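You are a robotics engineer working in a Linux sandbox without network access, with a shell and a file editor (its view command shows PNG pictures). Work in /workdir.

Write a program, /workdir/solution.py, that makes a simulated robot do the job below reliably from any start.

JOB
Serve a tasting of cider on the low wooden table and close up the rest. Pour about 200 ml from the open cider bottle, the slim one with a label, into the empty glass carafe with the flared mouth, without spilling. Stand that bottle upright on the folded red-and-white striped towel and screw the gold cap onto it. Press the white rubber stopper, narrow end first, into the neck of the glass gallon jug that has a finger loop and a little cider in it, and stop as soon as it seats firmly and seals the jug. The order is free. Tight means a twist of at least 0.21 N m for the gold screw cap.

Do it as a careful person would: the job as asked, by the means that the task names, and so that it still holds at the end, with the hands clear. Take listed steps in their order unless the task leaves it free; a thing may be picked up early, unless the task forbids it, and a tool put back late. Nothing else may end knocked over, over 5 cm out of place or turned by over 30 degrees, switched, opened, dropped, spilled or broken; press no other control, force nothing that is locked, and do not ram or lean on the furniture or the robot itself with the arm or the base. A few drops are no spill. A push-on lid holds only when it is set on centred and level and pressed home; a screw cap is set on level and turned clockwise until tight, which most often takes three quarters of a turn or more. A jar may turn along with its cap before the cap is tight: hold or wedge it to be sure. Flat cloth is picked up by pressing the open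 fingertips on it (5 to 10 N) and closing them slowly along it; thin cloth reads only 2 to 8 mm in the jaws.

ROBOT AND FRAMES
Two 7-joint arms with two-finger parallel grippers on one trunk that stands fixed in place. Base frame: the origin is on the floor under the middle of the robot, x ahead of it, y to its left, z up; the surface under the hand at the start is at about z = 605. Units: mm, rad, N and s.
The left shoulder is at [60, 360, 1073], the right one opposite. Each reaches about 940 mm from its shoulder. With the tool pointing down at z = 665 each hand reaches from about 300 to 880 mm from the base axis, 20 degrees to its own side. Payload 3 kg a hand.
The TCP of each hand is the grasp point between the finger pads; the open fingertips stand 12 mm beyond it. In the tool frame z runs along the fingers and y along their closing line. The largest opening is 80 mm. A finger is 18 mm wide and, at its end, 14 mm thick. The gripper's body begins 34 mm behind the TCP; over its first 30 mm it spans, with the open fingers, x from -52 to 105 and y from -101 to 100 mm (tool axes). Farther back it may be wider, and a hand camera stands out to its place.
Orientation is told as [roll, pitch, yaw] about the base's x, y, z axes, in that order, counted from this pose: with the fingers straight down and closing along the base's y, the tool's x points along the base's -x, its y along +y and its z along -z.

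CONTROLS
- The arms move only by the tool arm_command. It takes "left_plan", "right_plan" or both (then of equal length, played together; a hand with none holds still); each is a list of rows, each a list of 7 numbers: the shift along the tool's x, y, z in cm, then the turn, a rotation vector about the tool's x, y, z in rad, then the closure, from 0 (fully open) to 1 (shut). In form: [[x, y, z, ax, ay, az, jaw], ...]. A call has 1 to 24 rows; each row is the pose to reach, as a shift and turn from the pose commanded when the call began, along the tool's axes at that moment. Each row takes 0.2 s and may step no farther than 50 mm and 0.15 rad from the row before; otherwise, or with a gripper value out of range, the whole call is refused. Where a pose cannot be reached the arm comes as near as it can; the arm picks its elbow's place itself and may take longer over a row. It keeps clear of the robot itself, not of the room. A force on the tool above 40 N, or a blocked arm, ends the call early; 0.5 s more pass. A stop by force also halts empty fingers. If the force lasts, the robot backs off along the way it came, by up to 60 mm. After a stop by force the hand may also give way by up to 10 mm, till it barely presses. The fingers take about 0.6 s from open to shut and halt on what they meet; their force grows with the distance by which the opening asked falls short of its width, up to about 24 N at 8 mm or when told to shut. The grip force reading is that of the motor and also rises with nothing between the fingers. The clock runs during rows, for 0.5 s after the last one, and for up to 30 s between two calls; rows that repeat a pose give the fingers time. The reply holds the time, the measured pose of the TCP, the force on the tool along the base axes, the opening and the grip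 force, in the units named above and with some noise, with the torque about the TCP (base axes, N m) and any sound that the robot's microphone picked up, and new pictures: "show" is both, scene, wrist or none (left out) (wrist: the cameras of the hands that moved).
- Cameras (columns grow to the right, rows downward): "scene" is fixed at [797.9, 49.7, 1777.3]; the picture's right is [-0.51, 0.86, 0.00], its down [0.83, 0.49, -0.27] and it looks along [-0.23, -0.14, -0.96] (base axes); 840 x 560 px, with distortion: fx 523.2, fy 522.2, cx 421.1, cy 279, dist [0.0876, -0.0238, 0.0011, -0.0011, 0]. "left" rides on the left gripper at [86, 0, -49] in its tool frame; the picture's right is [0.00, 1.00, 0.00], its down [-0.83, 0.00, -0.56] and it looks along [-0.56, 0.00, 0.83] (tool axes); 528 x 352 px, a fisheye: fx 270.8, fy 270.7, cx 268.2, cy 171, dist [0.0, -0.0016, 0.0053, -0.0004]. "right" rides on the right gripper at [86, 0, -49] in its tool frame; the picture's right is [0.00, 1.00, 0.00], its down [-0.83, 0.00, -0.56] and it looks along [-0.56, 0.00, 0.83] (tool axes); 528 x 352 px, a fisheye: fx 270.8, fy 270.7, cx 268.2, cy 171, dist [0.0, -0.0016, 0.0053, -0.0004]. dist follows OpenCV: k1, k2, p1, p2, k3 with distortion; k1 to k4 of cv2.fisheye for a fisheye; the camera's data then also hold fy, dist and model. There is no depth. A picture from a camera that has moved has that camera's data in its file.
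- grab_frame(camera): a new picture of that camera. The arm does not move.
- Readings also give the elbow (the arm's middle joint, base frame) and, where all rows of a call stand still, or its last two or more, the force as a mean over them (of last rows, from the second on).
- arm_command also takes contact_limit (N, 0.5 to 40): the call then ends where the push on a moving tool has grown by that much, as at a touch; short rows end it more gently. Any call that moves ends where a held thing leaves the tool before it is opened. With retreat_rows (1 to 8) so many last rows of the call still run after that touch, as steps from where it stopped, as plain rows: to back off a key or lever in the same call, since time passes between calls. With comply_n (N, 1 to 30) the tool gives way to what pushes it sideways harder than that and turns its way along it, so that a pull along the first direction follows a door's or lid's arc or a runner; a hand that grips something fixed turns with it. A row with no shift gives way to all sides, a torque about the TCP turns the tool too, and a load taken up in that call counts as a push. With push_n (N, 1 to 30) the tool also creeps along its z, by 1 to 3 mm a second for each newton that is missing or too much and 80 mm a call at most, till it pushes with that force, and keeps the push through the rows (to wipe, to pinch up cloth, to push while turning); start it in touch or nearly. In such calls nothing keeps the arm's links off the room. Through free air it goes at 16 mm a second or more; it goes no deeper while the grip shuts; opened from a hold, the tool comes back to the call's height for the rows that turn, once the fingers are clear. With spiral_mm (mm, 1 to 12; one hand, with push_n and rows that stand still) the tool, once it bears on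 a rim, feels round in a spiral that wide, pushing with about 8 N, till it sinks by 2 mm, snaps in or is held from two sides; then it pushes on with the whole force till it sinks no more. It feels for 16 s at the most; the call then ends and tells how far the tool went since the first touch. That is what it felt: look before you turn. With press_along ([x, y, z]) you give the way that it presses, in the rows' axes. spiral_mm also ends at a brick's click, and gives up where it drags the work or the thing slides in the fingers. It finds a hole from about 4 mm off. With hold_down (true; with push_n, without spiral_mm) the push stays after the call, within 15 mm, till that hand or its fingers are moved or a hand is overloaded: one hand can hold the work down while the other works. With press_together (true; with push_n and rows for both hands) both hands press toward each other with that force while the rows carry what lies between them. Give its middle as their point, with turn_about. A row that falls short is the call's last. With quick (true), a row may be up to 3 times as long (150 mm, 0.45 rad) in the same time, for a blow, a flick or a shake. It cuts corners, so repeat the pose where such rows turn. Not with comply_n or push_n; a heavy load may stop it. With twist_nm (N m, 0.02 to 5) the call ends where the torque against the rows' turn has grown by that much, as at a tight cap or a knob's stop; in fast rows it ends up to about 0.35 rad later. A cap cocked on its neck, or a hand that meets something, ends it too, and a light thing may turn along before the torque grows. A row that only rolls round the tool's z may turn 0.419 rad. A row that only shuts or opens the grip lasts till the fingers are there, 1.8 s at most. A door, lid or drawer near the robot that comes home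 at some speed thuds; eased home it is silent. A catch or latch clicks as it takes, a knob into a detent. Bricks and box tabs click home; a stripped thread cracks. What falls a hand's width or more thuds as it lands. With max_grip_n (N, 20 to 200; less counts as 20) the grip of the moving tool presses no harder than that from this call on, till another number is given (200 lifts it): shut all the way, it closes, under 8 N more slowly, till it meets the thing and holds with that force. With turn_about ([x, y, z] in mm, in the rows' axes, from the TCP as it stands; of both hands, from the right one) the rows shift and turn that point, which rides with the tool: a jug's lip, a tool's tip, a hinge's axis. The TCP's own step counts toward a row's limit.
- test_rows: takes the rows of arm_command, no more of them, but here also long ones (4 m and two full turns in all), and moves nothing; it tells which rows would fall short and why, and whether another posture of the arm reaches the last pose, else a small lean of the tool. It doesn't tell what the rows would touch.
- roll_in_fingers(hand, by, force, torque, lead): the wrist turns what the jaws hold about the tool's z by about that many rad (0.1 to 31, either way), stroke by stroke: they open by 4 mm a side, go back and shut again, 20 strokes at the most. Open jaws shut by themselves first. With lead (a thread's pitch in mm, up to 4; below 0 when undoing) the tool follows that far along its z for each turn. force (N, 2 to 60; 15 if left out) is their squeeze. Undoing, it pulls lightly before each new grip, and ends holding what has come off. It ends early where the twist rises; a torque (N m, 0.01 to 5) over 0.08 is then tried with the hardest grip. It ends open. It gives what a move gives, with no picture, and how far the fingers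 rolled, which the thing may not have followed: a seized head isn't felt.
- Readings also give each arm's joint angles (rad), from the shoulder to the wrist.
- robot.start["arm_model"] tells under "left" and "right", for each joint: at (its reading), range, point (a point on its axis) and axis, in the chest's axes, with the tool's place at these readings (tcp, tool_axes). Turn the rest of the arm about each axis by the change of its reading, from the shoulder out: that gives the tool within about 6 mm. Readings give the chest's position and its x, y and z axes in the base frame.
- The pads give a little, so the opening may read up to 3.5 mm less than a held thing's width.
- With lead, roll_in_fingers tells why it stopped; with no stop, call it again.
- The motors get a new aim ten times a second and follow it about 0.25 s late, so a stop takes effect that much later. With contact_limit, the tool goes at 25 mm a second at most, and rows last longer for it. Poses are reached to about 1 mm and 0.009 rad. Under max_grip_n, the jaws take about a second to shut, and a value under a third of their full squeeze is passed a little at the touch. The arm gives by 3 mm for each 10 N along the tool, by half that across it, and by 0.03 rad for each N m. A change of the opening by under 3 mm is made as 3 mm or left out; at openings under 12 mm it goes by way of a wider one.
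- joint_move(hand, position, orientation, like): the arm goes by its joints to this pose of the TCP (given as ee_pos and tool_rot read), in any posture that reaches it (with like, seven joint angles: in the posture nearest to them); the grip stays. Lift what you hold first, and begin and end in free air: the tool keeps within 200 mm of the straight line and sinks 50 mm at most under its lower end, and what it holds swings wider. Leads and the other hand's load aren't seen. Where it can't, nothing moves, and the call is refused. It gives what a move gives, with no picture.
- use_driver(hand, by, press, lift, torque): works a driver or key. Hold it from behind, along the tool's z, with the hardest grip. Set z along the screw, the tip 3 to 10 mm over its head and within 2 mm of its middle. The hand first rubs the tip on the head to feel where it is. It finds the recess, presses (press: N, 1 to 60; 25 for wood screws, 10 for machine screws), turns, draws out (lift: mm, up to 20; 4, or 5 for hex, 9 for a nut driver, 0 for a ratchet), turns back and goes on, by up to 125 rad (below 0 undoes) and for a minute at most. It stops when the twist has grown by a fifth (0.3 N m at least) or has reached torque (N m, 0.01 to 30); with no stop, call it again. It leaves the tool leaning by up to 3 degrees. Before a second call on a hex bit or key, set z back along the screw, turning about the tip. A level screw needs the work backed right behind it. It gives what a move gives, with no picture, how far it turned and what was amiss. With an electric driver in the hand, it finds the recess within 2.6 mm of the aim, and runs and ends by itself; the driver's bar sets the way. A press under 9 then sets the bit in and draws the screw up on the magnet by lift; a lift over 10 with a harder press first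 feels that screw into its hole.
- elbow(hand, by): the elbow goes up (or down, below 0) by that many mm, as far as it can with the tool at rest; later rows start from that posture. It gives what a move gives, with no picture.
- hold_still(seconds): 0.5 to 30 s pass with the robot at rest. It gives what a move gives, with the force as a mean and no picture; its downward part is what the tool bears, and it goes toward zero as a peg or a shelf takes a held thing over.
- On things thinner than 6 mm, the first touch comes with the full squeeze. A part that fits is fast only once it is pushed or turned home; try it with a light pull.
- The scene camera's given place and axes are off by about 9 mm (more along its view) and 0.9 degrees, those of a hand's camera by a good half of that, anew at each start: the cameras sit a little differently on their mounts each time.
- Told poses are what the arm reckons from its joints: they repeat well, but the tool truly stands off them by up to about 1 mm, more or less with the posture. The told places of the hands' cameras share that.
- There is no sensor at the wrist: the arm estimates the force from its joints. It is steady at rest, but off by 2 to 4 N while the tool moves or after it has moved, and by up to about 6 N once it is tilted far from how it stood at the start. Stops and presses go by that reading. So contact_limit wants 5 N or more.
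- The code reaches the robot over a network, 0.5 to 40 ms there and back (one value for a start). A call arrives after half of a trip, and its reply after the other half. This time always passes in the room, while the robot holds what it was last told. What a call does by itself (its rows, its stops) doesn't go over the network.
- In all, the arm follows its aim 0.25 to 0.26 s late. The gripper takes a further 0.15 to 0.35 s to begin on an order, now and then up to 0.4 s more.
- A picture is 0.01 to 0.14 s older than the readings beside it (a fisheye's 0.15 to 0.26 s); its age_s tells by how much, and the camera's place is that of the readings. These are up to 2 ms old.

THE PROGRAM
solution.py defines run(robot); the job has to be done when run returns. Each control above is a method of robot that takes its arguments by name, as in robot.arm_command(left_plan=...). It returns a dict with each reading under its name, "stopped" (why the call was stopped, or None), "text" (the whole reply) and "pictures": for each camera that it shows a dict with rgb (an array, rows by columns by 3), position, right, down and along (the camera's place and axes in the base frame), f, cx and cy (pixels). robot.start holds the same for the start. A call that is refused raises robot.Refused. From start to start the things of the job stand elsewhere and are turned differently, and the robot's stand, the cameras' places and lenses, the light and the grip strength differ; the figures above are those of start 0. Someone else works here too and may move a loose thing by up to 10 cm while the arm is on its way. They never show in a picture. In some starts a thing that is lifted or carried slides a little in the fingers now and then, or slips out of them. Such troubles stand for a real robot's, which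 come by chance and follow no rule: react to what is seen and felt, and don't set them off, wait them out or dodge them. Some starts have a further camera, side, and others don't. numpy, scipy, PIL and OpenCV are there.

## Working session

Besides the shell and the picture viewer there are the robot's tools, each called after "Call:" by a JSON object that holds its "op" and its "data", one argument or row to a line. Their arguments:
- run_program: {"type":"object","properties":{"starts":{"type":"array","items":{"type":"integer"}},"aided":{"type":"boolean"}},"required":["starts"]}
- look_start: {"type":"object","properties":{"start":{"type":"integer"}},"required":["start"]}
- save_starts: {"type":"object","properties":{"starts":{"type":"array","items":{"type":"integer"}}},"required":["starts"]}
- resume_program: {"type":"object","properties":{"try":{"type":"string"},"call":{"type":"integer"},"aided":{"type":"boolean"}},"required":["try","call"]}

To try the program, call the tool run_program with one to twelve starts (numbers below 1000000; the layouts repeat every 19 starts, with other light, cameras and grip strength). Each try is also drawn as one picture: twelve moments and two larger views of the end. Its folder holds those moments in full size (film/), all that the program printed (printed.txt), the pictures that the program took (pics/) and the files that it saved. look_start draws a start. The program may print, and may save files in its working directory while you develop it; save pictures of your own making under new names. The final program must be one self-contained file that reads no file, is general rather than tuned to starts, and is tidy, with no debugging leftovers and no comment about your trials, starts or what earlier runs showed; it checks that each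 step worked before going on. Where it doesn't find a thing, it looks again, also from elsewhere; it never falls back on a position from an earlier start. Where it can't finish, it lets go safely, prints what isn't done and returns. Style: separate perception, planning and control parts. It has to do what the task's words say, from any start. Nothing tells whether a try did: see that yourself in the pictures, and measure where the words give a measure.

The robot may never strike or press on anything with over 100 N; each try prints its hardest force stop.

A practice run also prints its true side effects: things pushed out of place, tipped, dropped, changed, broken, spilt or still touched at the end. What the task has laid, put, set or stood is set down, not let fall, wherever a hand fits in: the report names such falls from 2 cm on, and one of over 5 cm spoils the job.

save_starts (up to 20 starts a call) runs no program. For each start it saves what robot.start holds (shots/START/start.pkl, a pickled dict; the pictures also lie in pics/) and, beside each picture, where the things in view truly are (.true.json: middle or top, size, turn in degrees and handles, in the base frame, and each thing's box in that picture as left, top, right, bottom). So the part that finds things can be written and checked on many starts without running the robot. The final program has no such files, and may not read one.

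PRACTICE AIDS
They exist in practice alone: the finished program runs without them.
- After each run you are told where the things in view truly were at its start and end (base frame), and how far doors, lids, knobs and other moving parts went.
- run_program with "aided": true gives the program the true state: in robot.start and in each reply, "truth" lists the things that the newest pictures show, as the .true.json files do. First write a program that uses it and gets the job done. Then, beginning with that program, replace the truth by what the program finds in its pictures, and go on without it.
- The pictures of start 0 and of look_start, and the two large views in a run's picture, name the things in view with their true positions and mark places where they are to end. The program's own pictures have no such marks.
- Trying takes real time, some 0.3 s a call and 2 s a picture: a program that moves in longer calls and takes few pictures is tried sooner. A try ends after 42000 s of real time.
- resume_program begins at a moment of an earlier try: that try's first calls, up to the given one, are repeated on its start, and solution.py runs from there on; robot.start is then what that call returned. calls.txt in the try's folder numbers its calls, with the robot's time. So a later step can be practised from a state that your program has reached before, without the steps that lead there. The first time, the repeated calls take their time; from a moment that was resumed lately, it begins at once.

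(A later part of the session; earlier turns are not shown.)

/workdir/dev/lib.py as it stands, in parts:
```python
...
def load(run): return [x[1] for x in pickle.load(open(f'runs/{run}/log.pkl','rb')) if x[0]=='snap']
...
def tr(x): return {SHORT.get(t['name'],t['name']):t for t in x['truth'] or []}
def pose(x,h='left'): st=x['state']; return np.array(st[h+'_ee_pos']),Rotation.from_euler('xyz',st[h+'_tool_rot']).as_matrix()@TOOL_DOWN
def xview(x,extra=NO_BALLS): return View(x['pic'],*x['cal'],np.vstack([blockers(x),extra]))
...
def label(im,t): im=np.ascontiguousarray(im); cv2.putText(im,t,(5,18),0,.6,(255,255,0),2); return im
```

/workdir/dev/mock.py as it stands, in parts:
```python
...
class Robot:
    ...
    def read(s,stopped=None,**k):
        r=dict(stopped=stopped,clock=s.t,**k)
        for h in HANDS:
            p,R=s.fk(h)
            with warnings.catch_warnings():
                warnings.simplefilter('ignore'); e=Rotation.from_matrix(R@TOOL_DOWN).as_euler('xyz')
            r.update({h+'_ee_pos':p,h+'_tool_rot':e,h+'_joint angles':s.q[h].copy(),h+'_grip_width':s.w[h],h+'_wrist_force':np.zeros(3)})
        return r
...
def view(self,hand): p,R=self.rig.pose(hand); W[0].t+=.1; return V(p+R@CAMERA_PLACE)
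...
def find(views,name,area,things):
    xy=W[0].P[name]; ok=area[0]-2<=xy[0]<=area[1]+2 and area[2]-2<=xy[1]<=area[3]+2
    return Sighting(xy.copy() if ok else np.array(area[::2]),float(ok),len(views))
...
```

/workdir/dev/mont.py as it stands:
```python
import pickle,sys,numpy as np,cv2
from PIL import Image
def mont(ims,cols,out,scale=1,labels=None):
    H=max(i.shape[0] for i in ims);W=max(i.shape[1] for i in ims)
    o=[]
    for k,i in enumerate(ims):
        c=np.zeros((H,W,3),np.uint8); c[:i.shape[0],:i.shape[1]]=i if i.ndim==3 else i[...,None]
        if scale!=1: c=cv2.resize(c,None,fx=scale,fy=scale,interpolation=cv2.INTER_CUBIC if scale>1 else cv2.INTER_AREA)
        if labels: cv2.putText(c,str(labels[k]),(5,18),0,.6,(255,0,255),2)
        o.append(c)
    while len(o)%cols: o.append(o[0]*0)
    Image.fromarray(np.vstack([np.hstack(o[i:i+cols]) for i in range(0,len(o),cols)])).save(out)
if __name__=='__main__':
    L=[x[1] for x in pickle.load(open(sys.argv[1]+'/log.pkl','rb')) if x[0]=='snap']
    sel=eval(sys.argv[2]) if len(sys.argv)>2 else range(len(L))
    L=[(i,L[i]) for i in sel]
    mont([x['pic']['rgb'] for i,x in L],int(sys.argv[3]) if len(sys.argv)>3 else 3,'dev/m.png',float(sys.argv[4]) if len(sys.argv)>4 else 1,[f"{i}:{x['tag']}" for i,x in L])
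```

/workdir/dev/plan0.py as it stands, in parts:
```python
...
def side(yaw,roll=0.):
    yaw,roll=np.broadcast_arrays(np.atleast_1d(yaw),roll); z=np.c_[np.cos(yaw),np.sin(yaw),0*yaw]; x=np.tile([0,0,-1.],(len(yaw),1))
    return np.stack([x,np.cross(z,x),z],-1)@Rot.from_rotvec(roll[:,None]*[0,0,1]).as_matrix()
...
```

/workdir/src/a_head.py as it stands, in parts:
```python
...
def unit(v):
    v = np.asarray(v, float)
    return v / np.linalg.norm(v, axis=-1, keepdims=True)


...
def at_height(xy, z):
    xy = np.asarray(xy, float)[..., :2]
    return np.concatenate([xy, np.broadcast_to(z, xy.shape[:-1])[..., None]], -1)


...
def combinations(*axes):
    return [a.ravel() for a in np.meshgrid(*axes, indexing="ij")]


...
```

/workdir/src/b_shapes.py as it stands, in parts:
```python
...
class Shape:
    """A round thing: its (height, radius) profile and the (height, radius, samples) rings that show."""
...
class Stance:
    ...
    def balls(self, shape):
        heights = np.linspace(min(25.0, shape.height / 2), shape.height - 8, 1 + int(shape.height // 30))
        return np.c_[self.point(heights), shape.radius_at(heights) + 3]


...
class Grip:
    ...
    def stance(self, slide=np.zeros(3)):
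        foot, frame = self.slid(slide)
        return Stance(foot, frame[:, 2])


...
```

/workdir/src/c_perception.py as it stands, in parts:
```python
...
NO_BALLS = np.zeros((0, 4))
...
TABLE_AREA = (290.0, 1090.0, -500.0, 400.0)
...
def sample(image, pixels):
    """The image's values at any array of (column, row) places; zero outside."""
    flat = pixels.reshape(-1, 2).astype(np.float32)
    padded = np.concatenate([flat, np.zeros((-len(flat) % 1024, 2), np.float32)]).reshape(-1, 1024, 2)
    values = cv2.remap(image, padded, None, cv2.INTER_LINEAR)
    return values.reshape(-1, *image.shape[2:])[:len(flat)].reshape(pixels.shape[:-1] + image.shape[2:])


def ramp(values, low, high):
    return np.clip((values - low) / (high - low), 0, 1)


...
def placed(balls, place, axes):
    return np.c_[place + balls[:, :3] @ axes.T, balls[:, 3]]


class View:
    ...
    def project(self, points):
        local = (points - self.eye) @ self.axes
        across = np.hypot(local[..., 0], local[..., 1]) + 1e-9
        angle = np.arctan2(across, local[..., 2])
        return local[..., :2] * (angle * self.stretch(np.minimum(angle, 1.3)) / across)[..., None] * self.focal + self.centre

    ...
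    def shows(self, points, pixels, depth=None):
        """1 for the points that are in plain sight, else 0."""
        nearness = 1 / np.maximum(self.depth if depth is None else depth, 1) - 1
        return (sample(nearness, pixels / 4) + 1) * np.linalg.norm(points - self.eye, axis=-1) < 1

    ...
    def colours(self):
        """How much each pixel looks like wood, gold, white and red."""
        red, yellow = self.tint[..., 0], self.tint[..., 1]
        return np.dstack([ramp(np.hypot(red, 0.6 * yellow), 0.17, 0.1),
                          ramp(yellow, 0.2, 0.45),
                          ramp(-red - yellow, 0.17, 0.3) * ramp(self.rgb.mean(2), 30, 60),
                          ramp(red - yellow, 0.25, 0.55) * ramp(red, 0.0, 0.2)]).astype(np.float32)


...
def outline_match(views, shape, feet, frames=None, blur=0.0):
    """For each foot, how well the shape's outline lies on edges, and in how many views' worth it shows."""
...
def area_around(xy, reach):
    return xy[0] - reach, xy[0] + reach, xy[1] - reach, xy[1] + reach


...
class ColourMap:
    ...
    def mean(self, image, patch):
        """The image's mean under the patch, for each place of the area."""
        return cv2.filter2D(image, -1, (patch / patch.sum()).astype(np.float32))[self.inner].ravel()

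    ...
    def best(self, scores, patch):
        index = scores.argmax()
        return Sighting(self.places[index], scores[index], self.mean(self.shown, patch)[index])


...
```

```bash
cd /workdir && cat > dev/y5.py <<'E'
exec(open('dev/lib.py').read())
def est(view,place,axes,R=30,lo=-.45,hi=-.1,w=6):
    hold=GRIPS['bottle'].stance(); foot,axis=place+axes@hold.foot,axes@hold.axis
    sight=view.eye-foot; side=unit(np.cross(axis,sight)); near=np.cross(side,axis)*np.sign(sight@axis)
    a=np.linspace(-.7,.7,15)[:,None]; H=np.arange(-70,40.)
    P=foot+H[:,None,None]*axis+R*(np.cos(a)*near+np.sin(a)*side)
    px=view.project(P); t=sample(view.tint,px); sh=view.shows(P,px)
    y=ramp(t[...,1],lo,hi)
    y=np.median(y,1)
    k=np.r_[-np.ones(w),0,np.ones(w)]/w
    rise=np.correlate(np.pad(y,w,'edge'),k,'valid')
    i=rise.argmax(); r2=rise[np.abs(H-H[i])>9].max()
    return -H[i],rise[i],r2,sh[i].mean(),np.median(t,1)[[i-10,i+10]],np.degrees(np.arccos(axis@unit(sight)))
D=[x for x in pickle.load(open('dev/side.pkl','rb')) if ('check_aim' in x['tag'] or 'measure' in x['tag']) and x['tilt']>50]
for x in D:
    v=xview(x); e,r,r2,sh,t,ang=est(v,*pose(x),30,-.25,-.0)
    print(x['s'],x['n'],round(x['tilt']),round(ang),'true',round(x['true'],1),'err',round(e-x['true'],1),'rise',r.round(2),'second',r2.round(2),'shown',sh.round(1),t.ravel())
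E
python3 dev/y5.py
```

```text
104 126 55 68 true 9.3 err -9.3 rise 0.7 second 0.07 shown 1.0 [-0.17 -0.23 -0.03  0.13]
104 130 64 66 true 9.0 err -9.0 rise 0.38 second 0.28 shown 1.0 [-0.17 -0.22 -0.08 -0.03]
104 140 64 66 true 9.6 err -16.6 rise 0.35 second 0.28 shown 1.0 [-0.17 -0.19 -0.02  0.06]
105 131 55 62 true 0.2 err -6.2 rise 0.74 second 0.03 shown 0.9 [-0.17 -0.21 -0.04  0.11]
105 135 64 60 true 0.4 err 69.6 rise -0.0 second -0.0 shown 0.0 [0.04 0.32 0.   0.  ]
105 145 64 60 true 0.2 err 69.8 rise -0.0 second -0.0 shown 0.0 [0.04 0.33 0.   0.  ]
106 122 55 48 true 0.1 err -4.1 rise 0.7 second 0.03 shown 1.0 [-0.22 -0.46 -0.05  0.06]
106 126 64 46 true 0.5 err -6.5 rise 0.61 second 0.09 shown 1.0 [-0.2  -0.26 -0.05  0.07]
106 136 64 45 true -0.2 err -4.8 rise 0.64 second 0.04 shown 1.0 [-0.2  -0.26 -0.06  0.07]
107 132 55 73 true -1.0 err -11.0 rise 0.69 second 0.08 shown 1.0 [-0.18 -0.23  0.    0.17]
107 136 64 72 true -1.4 err -10.6 rise 0.7 second 0.07 shown 1.0 [-0.18 -0.24  0.01  0.18]
107 146 64 72 true -0.1 err -10.9 rise 0.71 second 0.07 shown 1.0 [-0.18 -0.23 -0.01  0.17]
108 132 55 67 true 1.2 err -10.2 rise 0.69 second 0.09 shown 1.0 [-0.19 -0.23 -0.04  0.15]
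108 136 64 66 true 5.0 err -9.0 rise 0.75 second 0.05 shown 1.0 [-0.18 -0.24 -0.06  0.08]
108 146 64 66 true 5.5 err -9.5 rise 0.71 second 0.05 shown 1.0 [-0.18 -0.24 -0.05  0.08]
109 123 55 66 true 0.4 err -9.4 rise 0.5 second 0.08 shown 1.0 [-0.16 -0.19 -0.03  0.05]
109 127 64 65 true 0.2 err -8.2 rise 0.49 second 0.25 shown 1.0 [-0.13 -0.2  -0.04  0.04]
109 137 64 65 true 0.3 err -8.3 rise 0.5 second 0.22 shown 1.0 [-0.13 -0.19 -0.04  0.05]
110 197 55 47 true 7.3 err -0.3 rise 0.54 second 0.07 shown 1.0 [-0.1  -0.21 -0.02  0.08]
110 201 64 44 true 6.4 err -2.4 rise 0.57 second 0.06 shown 1.0 [-0.14 -0.21 -0.02  0.1 ]
110 211 64 44 true 6.7 err -2.7 rise 0.6 second 0.09 shown 1.0 [-0.14 -0.21 -0.01  0.11]
111 148 55 60 true 0.2 err -5.2 rise 0.74 second 0.02 shown 1.0 [-0.18 -0.26 -0.05  0.09]
111 152 64 59 true -0.1 err -6.9 rise 0.73 second 0.06 shown 1.0 [-0.15 -0.23 -0.02  0.18]
111 162 64 59 true -0.1 err -6.9 rise 0.72 second 0.06 shown 1.0 [-0.15 -0.23 -0.02  0.17]
112 125 55 58 true -0.1 err -8.9 rise 0.78 second 0.07 shown 1.0 [-0.17 -0.24 -0.03  0.13]
112 129 64 56 true 0.3 err -9.3 rise 0.75 second 0.05 shown 1.0 [-0.17 -0.24 -0.03  0.14]
112 139 64 56 true 0.8 err -9.8 rise 0.75 second 0.07 shown 1.0 [-0.17 -0.24 -0.04  0.14]
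113 127 55 56 true -0.3 err -8.7 rise 0.69 second 0.08 shown 1.0 [-0.17 -0.24 -0.04  0.1 ]
113 131 64 53 true -0.9 err -8.1 rise 0.7 second 0.08 shown 1.0 [-0.18 -0.24 -0.04  0.11]
113 141 64 53 true -0.6 err -6.4 rise 0.7 second 0.04 shown 1.0 [-0.17 -0.24 -0.04  0.12]
114 130 55 51 true 1.7 err -3.7 rise 0.72 second 0.01 shown 1.0 [-0.14 -0.21 -0.03  0.11]
114 134 64 48 true 1.1 err -6.1 rise 0.63 second 0.06 shown 1.0 [-0.14 -0.21 -0.02  0.14]
114 144 64 48 true 1.1 err -5.1 rise 0.61 second 0.04 shown 1.0 [-0.14 -0.21 -0.02  0.13]
115 264 55 46 true 4.3 err -5.3 rise 0.61 second 0.12 shown 1.0 [-0.16 -0.23 -0.01  0.12]
115 268 64 43 true 4.0 err -5.0 rise 0.61 second 0.09 shown 1.0 [-0.17 -0.24 -0.01  0.1 ]
115 278 64 43 true 4.0 err -6.0 rise 0.64 second 0.1 shown 1.0 [-0.17 -0.24 -0.02  0.11]
```

```bash
cd /workdir && cat > dev/y6.py <<'E'
exec(open('dev/lib.py').read())
D=[]
for s in range(104,116):
    ref=None
    for x in load(f'019_start{s}'):
        if x['cam']=='left' and x['gripped'].get('left')=='bottle' and 'bottle' in tr(x):
            p,R=pose(x); rel=R.T@(np.array(tr(x)['bottle']['centre'])-p)
            x['true']=rel[0]+10; x['s']=s; x['tilt']=np.degrees(np.arccos(-R[2,0])); D.append(x)
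pickle.dump(D,open('dev/own.pkl','wb'))
ims=[]
for s,ns in ((104,(109,120,212)),(110,(182,191,194)),(115,(343,349,353)),(108,(115,133,149))):
    for x in D:
        if x['s']==s and x['n'] in ns or (x['s']==s and x['n']-1 in ns and not any(y['s']==s and y['n']==x['n']-1 for y in D)): ims.append(label(x['pic']['rgb'].copy(),f"{s} {x['n']} slide {x['true']:.0f} tilt {x['tilt']:.0f}"))
mont(ims,3,'pics/y6.png')
E
python3 dev/y6.py
```

```text
(no output)
```

View /workdir/pics/y6.png

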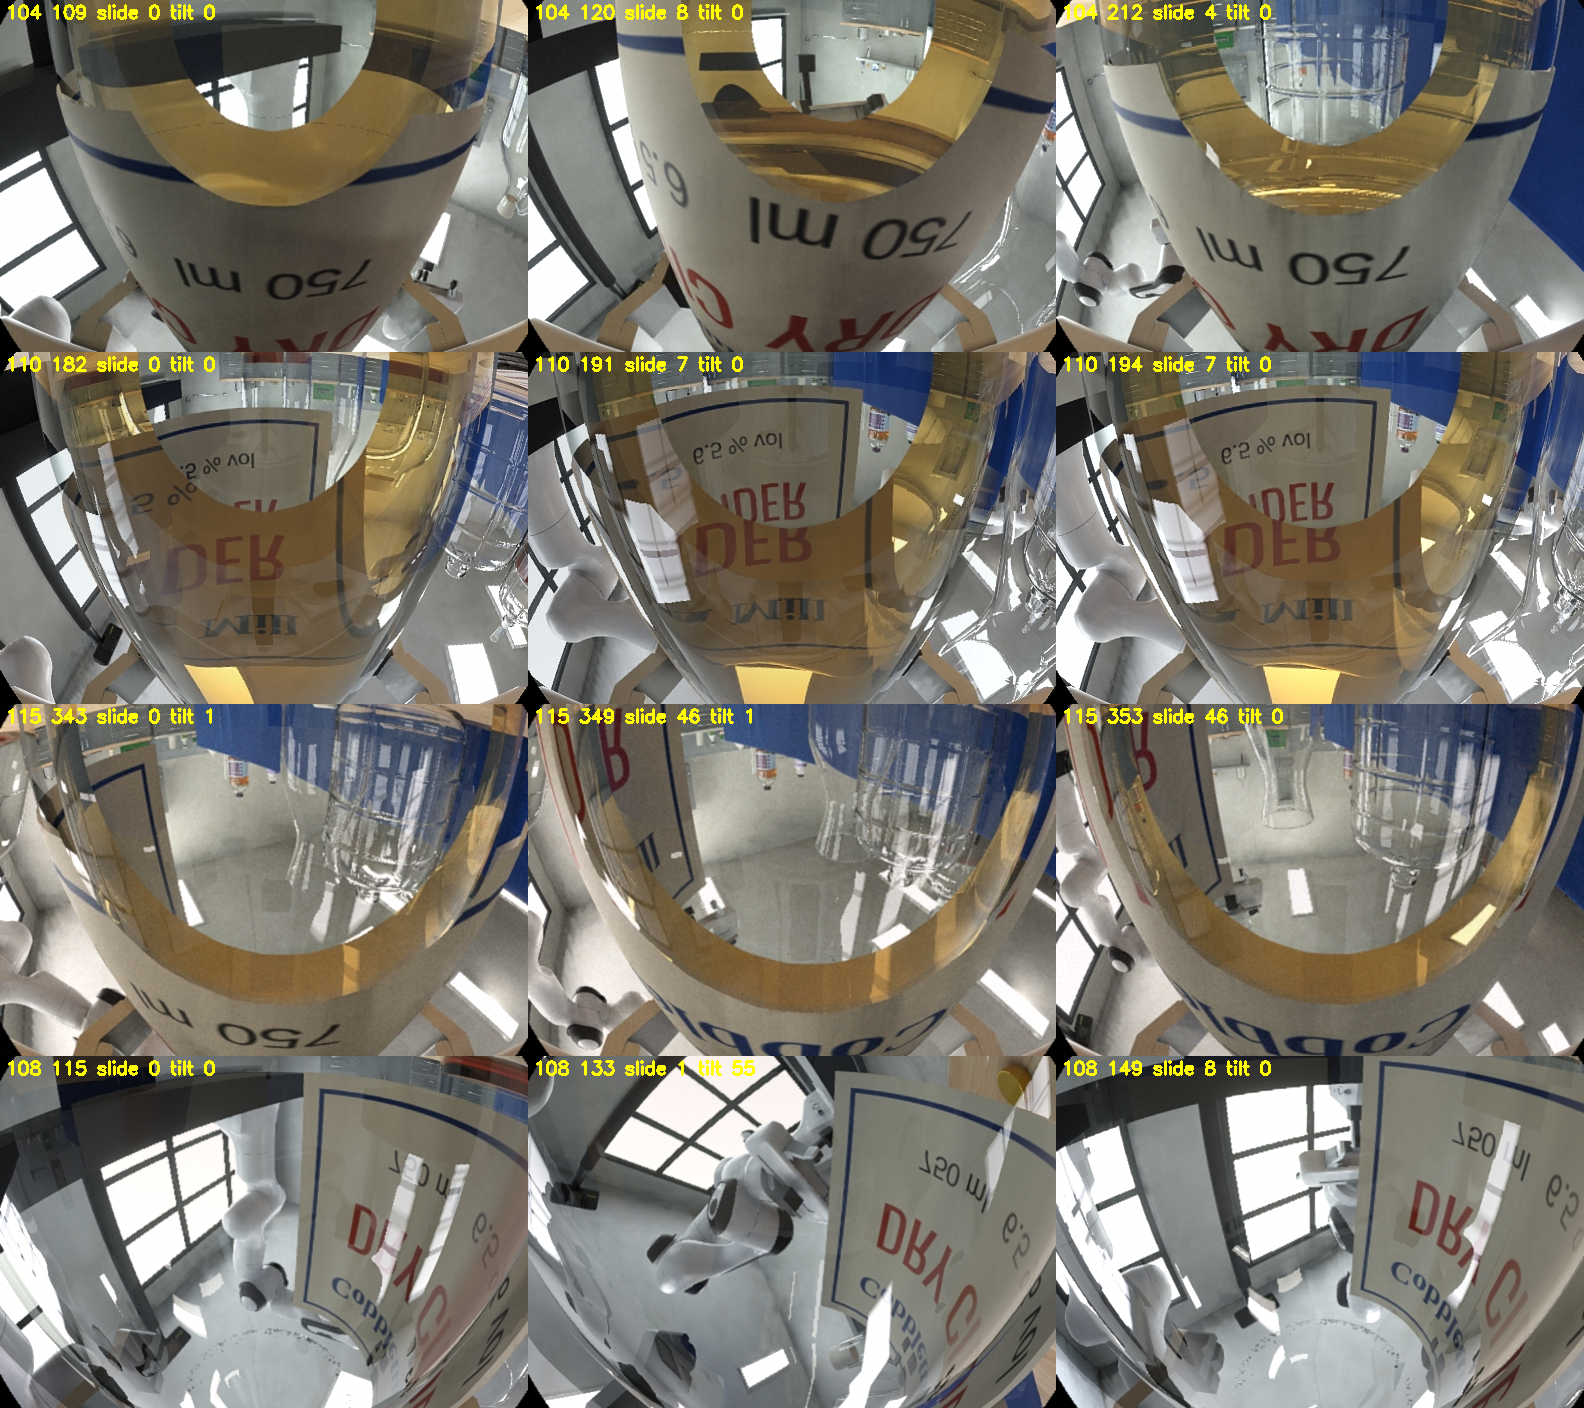

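```bash
cd /workdir && cat > dev/y7.py <<'E'
exec(open('dev/lib.py').read())
D=[x for x in pickle.load(open('dev/side.pkl','rb')) if 'check_aim' in x['tag'] or 'review<stand' in x['tag']]
sh=SHAPES['bottle']
LB=Shape([(170,36),(182,34),(200,28.5),(220,21),(240,15),(250,13.5),(280,13.5)],[(278,13.5,16),(3,36,24),(8,33,16)],5.)
for nm,shape in (('full',sh),('ends',LB)):
  out=[]
  for x in D:
    v=xview(x); p,R=pose(x); hold=GRIPS['bottle'].stance(); foot,axis=p+R@hold.foot,R@hold.axis
    side=unit(np.cross(axis,v.eye-foot)); fr=np.c_[side,np.cross(axis,side),axis]
    s,l=combinations(np.arange(-20,60,1.5),np.arange(-6,6.1,1.5))
    feet=foot-s[:,None]*axis+l[:,None]*side
    sc,shown=outline_match([v],shape,feet,np.broadcast_to(fr,(len(s),3,3)))
    i=sc.argmax(); sec=sc[np.abs(s-s[i])>9].max()
    out.append((x['s'],x['n'],x['tag'][12:24],round(x['tilt']),round(x['true']),round(s[i]-x['true']),l[i],sc[i].round(2),sec.round(2),shown[i].round(1)))
  e=np.array([o[5] for o in out]); print(nm,len(e),np.percentile(e,[5,25,50,75,95]),(abs(e)>7).sum())
  for o in out:
      if abs(o[5])>7: print('  ',*o)
  print(np.percentile([o[7] for o in out if abs(o[5])<=7],[5,25,50]),np.percentile([o[7]-o[8] for o in out if abs(o[5])<=7],[5,25,50]))
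E
python3 dev/y7.py
```

```text
full 88 [-7.65 -4.25 -1.    1.    7.6 ] 10
   104 122 check_aim<se 0 9 20 6.0 0.21 0.2 0.8
   104 149 stand_for_ca 0 10 -9 0.0 0.25 0.24 1.0
   104 210 stand_on_tow 0 -1 11 0.0 0.35 0.35 1.0
   108 122 check_aim<se 0 0 -8 3.0 0.36 0.31 0.8
   108 216 stand_on_tow 0 0 -8 0.0 0.33 0.29 0.8
   110 193 check_aim<se 0 7 15 1.5 0.4 0.37 0.8
   111 148 check_aim<se 55 0 -8 1.5 0.4 0.4 1.0
   111 228 stand_on_tow 0 0 9 3.0 0.33 0.31 0.9
   114 134 check_aim<se 64 1 -9 3.0 0.42 0.33 0.9
   114 204 stand_on_tow 0 1 9 0.0 0.38 0.34 1.0
[0.25 0.32 0.36] [0.01 0.02 0.04]
ends 88 [-5.65 -2.   -1.    1.    9.  ] 11
   104 149 stand_for_ca 0 10 8 -4.5 0.24 0.24 1.0
   104 210 stand_on_tow 0 -1 11 1.5 0.24 0.24 1.0
   105 127 check_aim<se 0 1 48 -3.0 0.24 0.19 0.6
   105 154 stand_for_ca 0 0 9 -1.5 0.3 0.29 0.7
   105 204 stand_on_tow 0 1 8 0.0 0.32 0.29 1.0
   108 156 stand_for_ca 0 8 12 0.0 0.28 0.27 1.0
   108 216 stand_on_tow 0 0 -8 -1.5 0.23 0.2 0.8
   111 228 stand_on_tow 0 0 9 3.0 0.33 0.25 0.9
   114 130 check_aim<se 55 2 -10 3.0 0.24 0.21 1.0
   114 204 stand_on_tow 0 1 9 1.5 0.36 0.28 1.0
   115 401 stand_on_tow 0 4 9 0.0 0.29 0.29 1.0
[0.21 0.25 0.3 ] [0.01 0.04 0.07]
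```

```bash
cd /workdir && cat > dev/y8.py <<'E'
exec(open('dev/lib.py').read())
ims=[]
for s in range(104,116):
    for x in load(f'019_start{s}'):
        if x['cam']=='right' and x['tag'].startswith('view<review<stand_on_towel') and 'left' in x['gripped'] and 'bottle' not in x['places']:
            st=x['state']; p,R=pose(x); b=placed(GRIPS['bottle'].stance().balls(SHAPES['bottle']),p,R)
            v=xview(x,b); T=x['places']
            here=find([v],'towel',area_around(T['towel'],3.5),T); best=find([v],'towel',area_around(T['towel'],120),T)
            t=tr(x).get('towel',{}).get('centre')
            print(s,x['n'],T['towel'],t,'here',round(here.score,2),round(here.shown,2),'best',best.xy,round(best.score,2),round(best.shown,2))
            c=v.project(at_height(T['towel'],615)).astype(int); im=np.pad(x['pic']['rgb'],((70,70),(70,70),(0,0)))[c[1]:c[1]+140,c[0]:c[0]+140]
            ims.append(label(cv2.resize(im,None,fx=2,fy=2,interpolation=cv2.INTER_CUBIC),f'{s} {x["n"]}'))
mont(ims,5,'pics/y8.png')
E
python3 dev/y8.py
```

```text
104 210 [774. 188.] [778.0, 193.0, 613.0] here 0.17 0.46 best [774. 188.] 0.17 0.47
105 209 [782. 256.] [786.0, 260.0, 613.0] here 0.11 0.95 best [782. 256.] 0.11 0.95
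106 201 [714. 232.] [715.0, 235.0, 613.0] here 0.74 0.89 best [714. 232.] 0.74 0.89
107 207 [762. 172.] [765.0, 173.0, 613.0] here 0.06 0.45 best [766. 168.] 0.06 0.43
108 216 [702. 284.] [702.0, 287.0, 613.0] here 0.53 0.82 best [702. 276.] 0.53 0.84
109 200 [662. 164.] [662.0, 164.0, 613.0] here 0.64 0.92 best [662. 160.] 0.64 0.92
110 276 [806. 168.] [808.0, 172.0, 613.0] here 0.46 0.94 best [806. 168.] 0.46 0.94
111 228 [754. 256.] [754.0, 259.0, 613.0] here 0.43 0.97 best [754. 252.] 0.43 0.97
112 205 [710. 232.] [712.0, 236.0, 613.0] here 0.02 0.94 best [710. 232.] 0.02 0.94
113 202 [762. 208.] [762.0, 210.0, 613.0] here 0.65 0.74 best [758. 212.] 0.66 0.72
114 204 [806. 204.] [810.0, 210.0, 613.0] here 0.0 0.9 best [810. 208.] 0.0 0.89
115 351 [734. 252.] [737.0, 258.0, 613.0] here 0.42 0.96 best [738. 248.] 0.42 0.95
115 355 [734. 252.] [786.0, 290.0, 613.0] here -0.02 0.9 best [846. 232.] 0.04 0.4
115 406 [782. 292.] [786.0, 290.0, 613.0] here 0.26 0.81 best [782. 284.] 0.27 0.81
```

View /workdir/pics/y8.png

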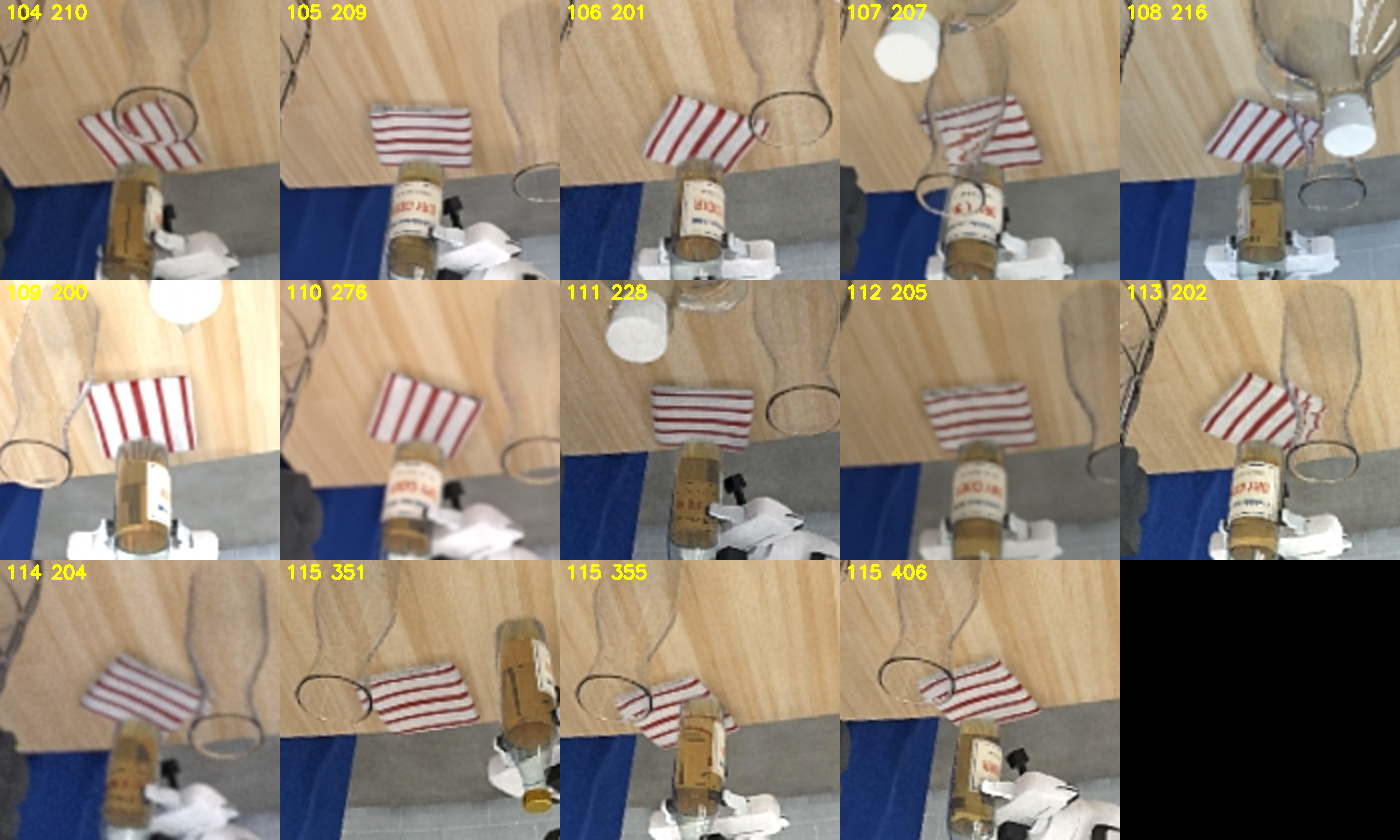

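```bash
cd /workdir && cat > dev/y9.py <<'E'
exec(open('dev/lib.py').read())
import os
if not os.path.exists('dev/towel.pkl'):
    D=[]
    for s in range(104,116):
        L=load(f'019_start{s}'); t=None
        for x in L:
            if 'towel' in tr(x): t=np.array(tr(x)['towel']['centre'][:2])
            x['t']=t; x['s']=s
        sv=[x for x in L if 'sweep' in x['tag']]; cal={h:[x['cal'] for x in L if x['cam']==h][-1] for h in HANDS}
        pl=[x for x in L if 'sweep' not in x['tag']][0]['places']
        for x in sv: x['cal']=cal[x['cam']]; x['places']=pl
        D.append(('survey',sv))
        for x in L:
            if x['tag'].startswith('view<review<stand_on_towel') and not (s==106 and x['n']>205): D.append(('hover' if 'bottle' not in x['places'] else 'before' if 'left' in x['gripped'] else 'end',[x]))
    pickle.dump(D,open('dev/towel.pkl','wb'))
D=pickle.load(open('dev/towel.pkl','rb'))
for kind in ('survey','before','hover','end'):
  out=[]
  for k,xs in D:
    if k!=kind: continue
    vs=[]
    for x in xs:
        b=placed(GRIPS['bottle'].stance().balls(SHAPES['bottle']),*pose(x)) if kind=='hover' else NO_BALLS
        vs.append(xview(x,b))
    x=xs[-1]; T=x['places']; best=find(vs,'towel',TABLE_AREA if kind=='survey' else area_around(T['towel'],120),T)
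    off=max(find(vs,'towel',area_around(x['t']+d,3.5),T).score for d in ([40,0],[0,40],[-40,0],[0,-40]))
    out.append((np.linalg.norm(best.xy-x['t']),best.score,off,best.shown))
  out=np.array(out); print(kind); print(out.T)
E
python3 dev/y9.py; sed -i 's/ramp(red - yellow, 0.25, 0.55) \* ramp(red, 0.0, 0.2)/ramp(red - yellow, 0.14, 0.45) * ramp(red, -0.2, -0.05)/' src/c_perception.py; python3 dev/y9.py
```

```text
survey
[[6.4  5.66 3.16 3.16 3.   0.   4.47 3.   4.47 2.   7.21 6.71]
 [1.25 1.38 1.37 1.14 1.37 1.16 1.22 1.29 1.14 1.44 1.12 1.3 ]
 [0.67 0.73 0.7  0.61 0.75 0.67 0.61 0.77 0.62 0.73 0.55 0.8 ]
 [9.33 9.37 9.85 8.02 8.59 9.98 9.49 9.3  9.82 8.67 8.23 9.62]]
before
[[  6.4    5.66   3.16   5.1   11.     4.     8.25   7.     4.47   8.25 176.78  10.05  10.77]
 [  0.33   0.14   0.9    0.08   0.59   0.77   0.61   0.52   0.02   0.75  -0.     0.41   0.09]
 [  0.1    0.05   0.48   0.02   0.35   0.41   0.3    0.29  -0.     0.41   0.     0.22   0.05]
 [  0.57   1.     0.97   0.46   0.89   0.98   1.     1.     1.     0.77   0.47   0.95   0.55]]
hover
[[ 6.4   5.66  3.16  5.1  11.    4.    4.47  7.    4.47  4.47  2.   10.05 83.45  7.21]
 [ 0.17  0.11  0.74  0.06  0.53  0.64  0.46  0.43  0.02  0.66  0.    0.42  0.04  0.27]
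 [ 0.08  0.04  0.51  0.02  0.36  0.36  0.27  0.3   0.    0.44  0.    0.22  0.02  0.19]
 [ 0.47  0.95  0.89  0.43  0.84  0.92  0.94  0.97  0.94  0.72  0.89  0.95  0.4   0.81]]
end
[[  4.12  12.04   5.66   5.66   5.83   9.49   5.    11.     0.     5.66   2.     4.47   5.     7.     4.47   4.47   7.21   8.25   4.47 176.78   2.    12.81   4.47  10.77]
 [  0.71   0.1    0.88   0.05   0.48   0.03   0.93   0.33   0.56   0.51   0.82   0.22   0.82   0.16   0.68   0.     0.83   0.46   0.75  -0.     0.79   0.1    0.65   0.14]
 [  0.3    0.04   0.5    0.01   0.18   0.01   0.37   0.2    0.29   0.23   0.39   0.09   0.4    0.09   0.28  -0.     0.33   0.3    0.33  -0.     0.54   0.06   0.31   0.08]
 [  0.68   0.39   0.69   0.76   0.68   0.38   0.67   0.64   0.69   0.73   0.71   0.73   0.7    0.76   0.67   0.75   0.69   0.52   0.72   0.47   0.75   0.51   0.67   0.63]]
survey
[[6.4  5.66 3.16 3.16 3.   0.   4.47 3.   4.47 2.   2.   3.61]
 [1.61 1.73 1.69 1.5  1.68 1.43 1.57 1.65 1.55 1.77 1.53 1.65]
 [0.9  0.96 0.87 0.85 0.92 0.85 0.82 1.01 0.91 0.93 0.78 1.03]
 [9.33 9.37 9.85 8.02 8.59 9.98 9.51 9.3  9.82 8.67 8.21 9.61]]
before
[[6.4  5.66 3.16 5.1  8.06 4.   8.25 3.   4.47 8.25 7.21 6.08 7.21]
 [0.83 0.89 1.32 0.53 1.02 1.09 1.04 1.08 0.59 1.12 0.68 0.94 0.45]
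 [0.41 0.48 0.73 0.27 0.64 0.62 0.6  0.72 0.31 0.69 0.31 0.61 0.32]
 [0.57 1.   0.97 0.46 0.87 0.98 1.   1.   1.   0.77 0.97 0.95 0.54]]
hover
[[ 6.4   5.66  3.16  5.1   8.06  4.    4.47  7.    2.   10.    2.    6.08 80.72  7.21]
 [ 0.7   0.75  1.12  0.48  0.93  0.94  0.91  0.98  0.6   0.99  0.53  0.96  0.31  0.77]
 [ 0.43  0.5   0.79  0.27  0.65  0.59  0.63  0.77  0.35  0.71  0.3   0.61  0.27  0.57]
 [ 0.47  0.95  0.89  0.43  0.82  0.92  0.94  0.97  0.93  0.73  0.89  0.95  0.41  0.81]]
end
[[ 1.   12.04  5.66  5.66  5.83  9.49  5.   11.    0.    4.    2.    8.25  4.12  7.    4.47  4.47  4.47 10.    4.47  4.47  2.    7.21  4.47  7.21]
 [ 0.87  0.55  1.03  0.56  0.77  0.29  1.08  0.67  0.73  0.74  1.01  0.69  0.97  0.67  0.89  0.43  1.03  0.7   0.92  0.37  0.97  0.46  0.81  0.56]
 [ 0.41  0.35  0.62  0.35  0.41  0.13  0.46  0.49  0.43  0.4   0.52  0.4   0.52  0.49  0.43  0.24  0.46  0.51  0.44  0.11  0.68  0.34  0.42  0.37]
 [ 0.69  0.39  0.69  0.76  0.68  0.38  0.67  0.64  0.69  0.73  0.71  0.74  0.7   0.76  0.67  0.75  0.7   0.53  0.72  0.7   0.75  0.52  0.67  0.63]]
```

```bash
cd /workdir && cp -r src dev/src_019 && cat dev/mock.py dev/mk2.sh
```

```text
# kinematic mock: python3 dev/mock.py first last [mode]
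from lib import *
import lib,io,contextlib,traceback
PP={**pickle.load(open('dev/P0.pkl','rb')),**pickle.load(open('dev/P1.pkl','rb'))}
RAD=dict(bottle=37,carafe=49,jug=80,carboy=122,stopper=20,cap=16,towel=95)
WT=pickle.load(open('dev/wt.pkl','rb')); CUR=[0]
def okay(P,n,xy,gap=25):
    return xy[0]<870 and cv2.pointPolygonTest(WT[CUR[0]],tuple(xy),True)>min(RAD[n],60) and all(np.linalg.norm(xy-q)>RAD[n]+RAD[k]+gap for k,q in P.items() if k!=n)
class Robot:
    class Refused(Exception): pass
    def __init__(s,seed,mode):
        CUR[0]=seed%19; s.rng=rng=np.random.default_rng(seed); s.mode=mode; s.P={k:np.array(v,float) for k,v in PP[seed%19].items()}
        if 'j' in mode:
            for n in s.P:
                for _ in range(50):
                    xy=s.P[n]+rng.uniform(-60,60,2)
                    if n!='carboy' and okay(s.P,n,xy): s.P[n]=xy; break
        st=pickle.load(open(f'shots/{seed%19}/start.pkl','rb')); s.arms={h:Arm(st,h) for h in HANDS}
        s.q={h:np.array(st[h+'_joint angles']) for h in HANDS}; s.w={h:80. for h in HANDS}; s.held={}; s.t=0; s.done=set(); s.vol=0; s.z={n:605. for n in s.P}
        s.worst={}; s.events=[]; s.press=0; s.mover=rng.choice(['bottle','carafe','jug','stopper','cap','towel']) if 'm' in mode else None; s.reach=rng.uniform(200,400); s.wet=None
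        s.start=dict(s.read(),arm_model=st['arm_model'],**{'chest position':st['chest position']})
    def fk(s,h): p,R=s.arms[h].forward(s.q[h])[:2]; return p[0],R[0]
    def foot(s,h): p,R=s.fk(h); n,sl=s.held[h]; return p+R@GRIPS[n].stance(sl).foot
    def read(s,stopped=None,**k):
        r=dict(stopped=stopped,clock=s.t,**k)
        for h in HANDS:
            p,R=s.fk(h)
            with warnings.catch_warnings():
                warnings.simplefilter('ignore'); e=Rotation.from_matrix(R@TOOL_DOWN).as_euler('xyz')
            r.update({h+'_ee_pos':p,h+'_tool_rot':e,h+'_joint angles':s.q[h].copy(),h+'_grip_width':s.w[h],h+'_wrist_force':np.zeros(3)})
        return r
    def watch(s,h):
        if h in s.held:
            n=s.held[h][0]; f=s.foot(h); s.P[n]=f[:2].copy(); s.z[n]=f[2]
            if n=='bottle':
                t=np.degrees(np.arccos(np.clip(-s.fk(h)[1][2,0],-1,1))); s.vol=max(s.vol,min(s.vol+11,(t-79)*42))
                if t>76 and s.wet is None: s.wet=s.t
            if 's' in s.mode and n=='bottle' and f[2]>645 and s.rng.random()<.01: s.held[h][1][0]+=s.rng.uniform(8,22); s.events.append(('slide',round(s.t)))
            if 'o' in s.mode and n!='bottle' and 625<f[2]<700 and s.rng.random()<.03: del s.held[h]; s.w[h]=0; s.z[n]=605.; s.P[n]+=s.rng.normal(size=2)*15; s.events.append(('out',n,round(s.t)))
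        load=GRIPS[s.held[h][0]].stance(s.held[h][1]).balls(SHAPES[s.held[h][0]]) if h in s.held else NO_BALLS
        c,r=s.arms[h].balls(s.q[h],load); c=c[0]; hand=len(load)+HAND_BALLS; p=s.fk(h)[0]; gaps={}
        for n,xy in s.P.items():
            if s.z[n]>640 or n in [v[0] for k,v in s.held.items() if k==h] or (n=='towel'): continue
            g=np.min([gap_to_cylinder(c,*xy,a,605+b)-r for a,b in ENVELOPES[n]],0)
            near=np.linalg.norm(p[:2]-xy)<(62 if h=='left' else 15) or (h=='left' and n=='carafe' and s.fk(h)[1][2,0]>-.95)
            gaps[n]=g[hand:].min() if near else g.min()
        o=s.arms[OTHER[h]].body(s.q[OTHER[h]]); gaps['arm']=(np.linalg.norm(c[:,None]-o[:,:3],axis=-1)-r[:,None]-o[:,3]).min()
        gaps['table']=(c[len(load)+4:,2]-r[len(load)+4:]-605).min()+10
        for n,g in gaps.items():
            if g<s.worst.get((h,n),(2,))[0]: s.worst[h,n]=(round(g),round(s.t))
        n=s.mover
        if n and s.t>35 and s.z[n]==605 and n not in [v[0] for v in s.held.values()] and np.linalg.norm(p-at_height(s.P[n],700))<s.reach:
            for _ in range(100):
                xy=s.P[n]+heading(s.rng.uniform(0,7))[:2]*s.rng.uniform(30,100); b=np.vstack([s.arms[k].body(s.q[k]) for k in HANDS])
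                if okay(s.P,n,xy) and (gap_to_cylinder(b[:,:3],*xy,RAD[n],605+ENVELOPES[n][-1][1])-b[:,3]).min()>40: s.P[n]=xy; s.events.append(('moved',n,round(s.t))); break
            s.mover=None
    def touch(s,h):
        p,R=s.fk(h)
        if h in s.held:
            n=s.held[h][0]; f=s.foot(h); v={'cap':'bottle','stopper':'jug'}.get(n)
            if v and np.linalg.norm(f[:2]-s.P[v])<8: return f[2]<=605+SHAPES[v].height-10.5
            return f[2]<=floor_under(f,s.P)+.5
        return s.w[h]<5 and s.z['stopper']>800 and np.linalg.norm(p[:2]-s.P['stopper'])<15 and p[2]<944
    def arm_command(s,left_plan=None,right_plan=None,contact_limit=None,**k):
        h='left' if left_plan else 'right'; rows=np.array(left_plan or right_plan); p0,R0=s.fk(h); s.t+=.5; prev=np.zeros(6)
        assert len(rows)<=24
        for row in rows:
            assert np.linalg.norm(row[:3]-prev[:3])<=5.001 and np.linalg.norm(turn_vector(turn(prev[3:]).T@turn(row[3:6])))<=.1501,(row,prev); prev=row[:6]
            for _ in range(3): s.q[h]=np.clip(s.q[h]+s.arms[h].step_toward(s.q[h][None],p0+R0@row[:3]*10,R0@turn(row[3:6]))[0][0],s.arms[h].low-.3,s.arms[h].high)
            s.t+=.2; s.watch(h)
            if contact_limit and s.touch(h): return s.read('touch')
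        want=80*(1-rows[-1][6]); p,R=s.fk(h)
        if want<s.w[h]-1 and h not in s.held:
            s.w[h]=want; s.t+=.6
            for n in GRIPS:
                if np.linalg.norm(p+R@GRIPS[n].foot-at_height(s.P[n],s.z[n]))<12: s.held[h]=(n,np.zeros(3)); s.w[h]=GRIPS[n].width
        elif want>s.w[h]+1:
            s.w[h]=want; s.t+=.6
            if h in s.held: n=s.held.pop(h)[0]; s.z[n]=round(s.z[n]) if s.z[n]>612 else 605.
        if h=='right' and s.touch(h) and h not in s.held:
            s.press+=1
            if s.press>3: s.done.add('stopper'); return s.read(heard='snap')
        return s.read()
    def joint_move(s,hand,position,orientation,like):
        q0=s.q[hand]
        for a in np.linspace(0,1,7)[1:]: s.q[hand]=q0+(np.array(like)-q0)*a; s.t+=.28; s.watch(hand)
        return s.read()
    def hold_still(s,seconds): s.t+=seconds+.5; return s.read()
    def roll_in_fingers(s,hand,by,**k):
        s.t+=27; s.held.pop(hand); s.w[hand]=40; s.done.add('cap'); return s.read('the twist rose to the torque asked',**{'fingers rolled':4.5})
class V:
    def __init__(s,eye): s.eye=eye; s.picture=s.balls=None
W=[None]
def view(self,hand): p,R=self.rig.pose(hand); W[0].t+=.1; return V(p+R@CAMERA_PLACE)
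Workcell.view=view
def survey(self):
    self.rig.go("right", [(mirrored(ASIDE, "right"), TOOL_DOWN)], within=10, speed=200)
    for h in HANDS: self.sweep(h,SURVEY)
    self.places={k:v.copy() for k,v in W[0].P.items()}; self.worktop=WT[CUR[0]]
Workcell.survey=survey
def find(views,name,area,things):
    xy=W[0].P[name]; ok=area[0]-2<=xy[0]<=area[1]+2 and area[2]-2<=xy[1]<=area[3]+2
    return Sighting(xy.copy() if ok else np.array(area[::2]),float(ok),len(views))
lib.find=find
lib.refined=lambda views,shape,xy,*a:Sighting(min(W[0].P.values(),key=lambda q:np.linalg.norm(q-xy)).copy(),1,1)
lib.crossed_bearings=lambda views,shape,xy,z:find(views,[k for k,v in MOUTHS.items() if v is shape][0],area_around(xy,9),0)
lib.closure_slide=lambda v,n:np.zeros(3)
lib.bottle_slide=lambda v,p,R,k:W[0].held['left'][1][0]
lib.carafe_walls=lambda v,c:W[0].vol
lib.cider_in_carafe=lambda a,b:a-b
_pw=plan_watch
_tu=Pour.take_up_positions
def tu(self):
    r=_tu(self); p,R=self.rig.pose('right'); e=p+R@CAMERA_PLACE; d=e[:2]-self.carafe
    W[0].events.append(f"yaw {np.degrees(self.yaw):.0f} way {self.way:.0f} off {(np.degrees(np.arctan2(d[1],d[0])-self.yaw)+180)%360-180:.0f} d {np.linalg.norm(d):.0f} z {e[2]-605:.0f}"); return r
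Pour.take_up_positions=tu
if __name__=='__main__':
  mode=sys.argv[3] if len(sys.argv)>3 else ''
  for seed in (range(int(sys.argv[1]),int(sys.argv[2]))):
    r=W[0]=Robot(seed,mode); out=io.StringIO(); t=time.time()
    with contextlib.redirect_stdout(out):
        try: run(r)
        except Exception: traceback.print_exc(file=out)
    ok=r.done=={'cap','stopper'} and 180<r.vol<235 and np.linalg.norm(r.P['bottle']-r.P['towel'])<25 and not r.held
    txt=[l.replace('Starting afresh: ','>') for l in out.getvalue().split('\n') if l and not l.startswith('The carafe')]
    print(seed,'OK ' if ok else 'BAD',f't {r.t:.0f} wet {r.t-(r.wet or r.t):.0f} cpu {time.time()-t:.0f}',r.events,r.worst or '',*txt,flush=True)
#!/bin/bash
# dev/mk2.sh first last mode
export OMP_NUM_THREADS=1 OPENBLAS_NUM_THREADS=1; m=$((($1+$2)/2))
timeout 570 python3 dev/mock.py $1 $m $3 > /tmp/m0.txt 2>&1 &
timeout 570 python3 dev/mock.py $m $2 $3 > /tmp/m1.txt 2>&1; wait
cat /tmp/m0.txt /tmp/m1.txt | cut -c1-${4:-500}
```

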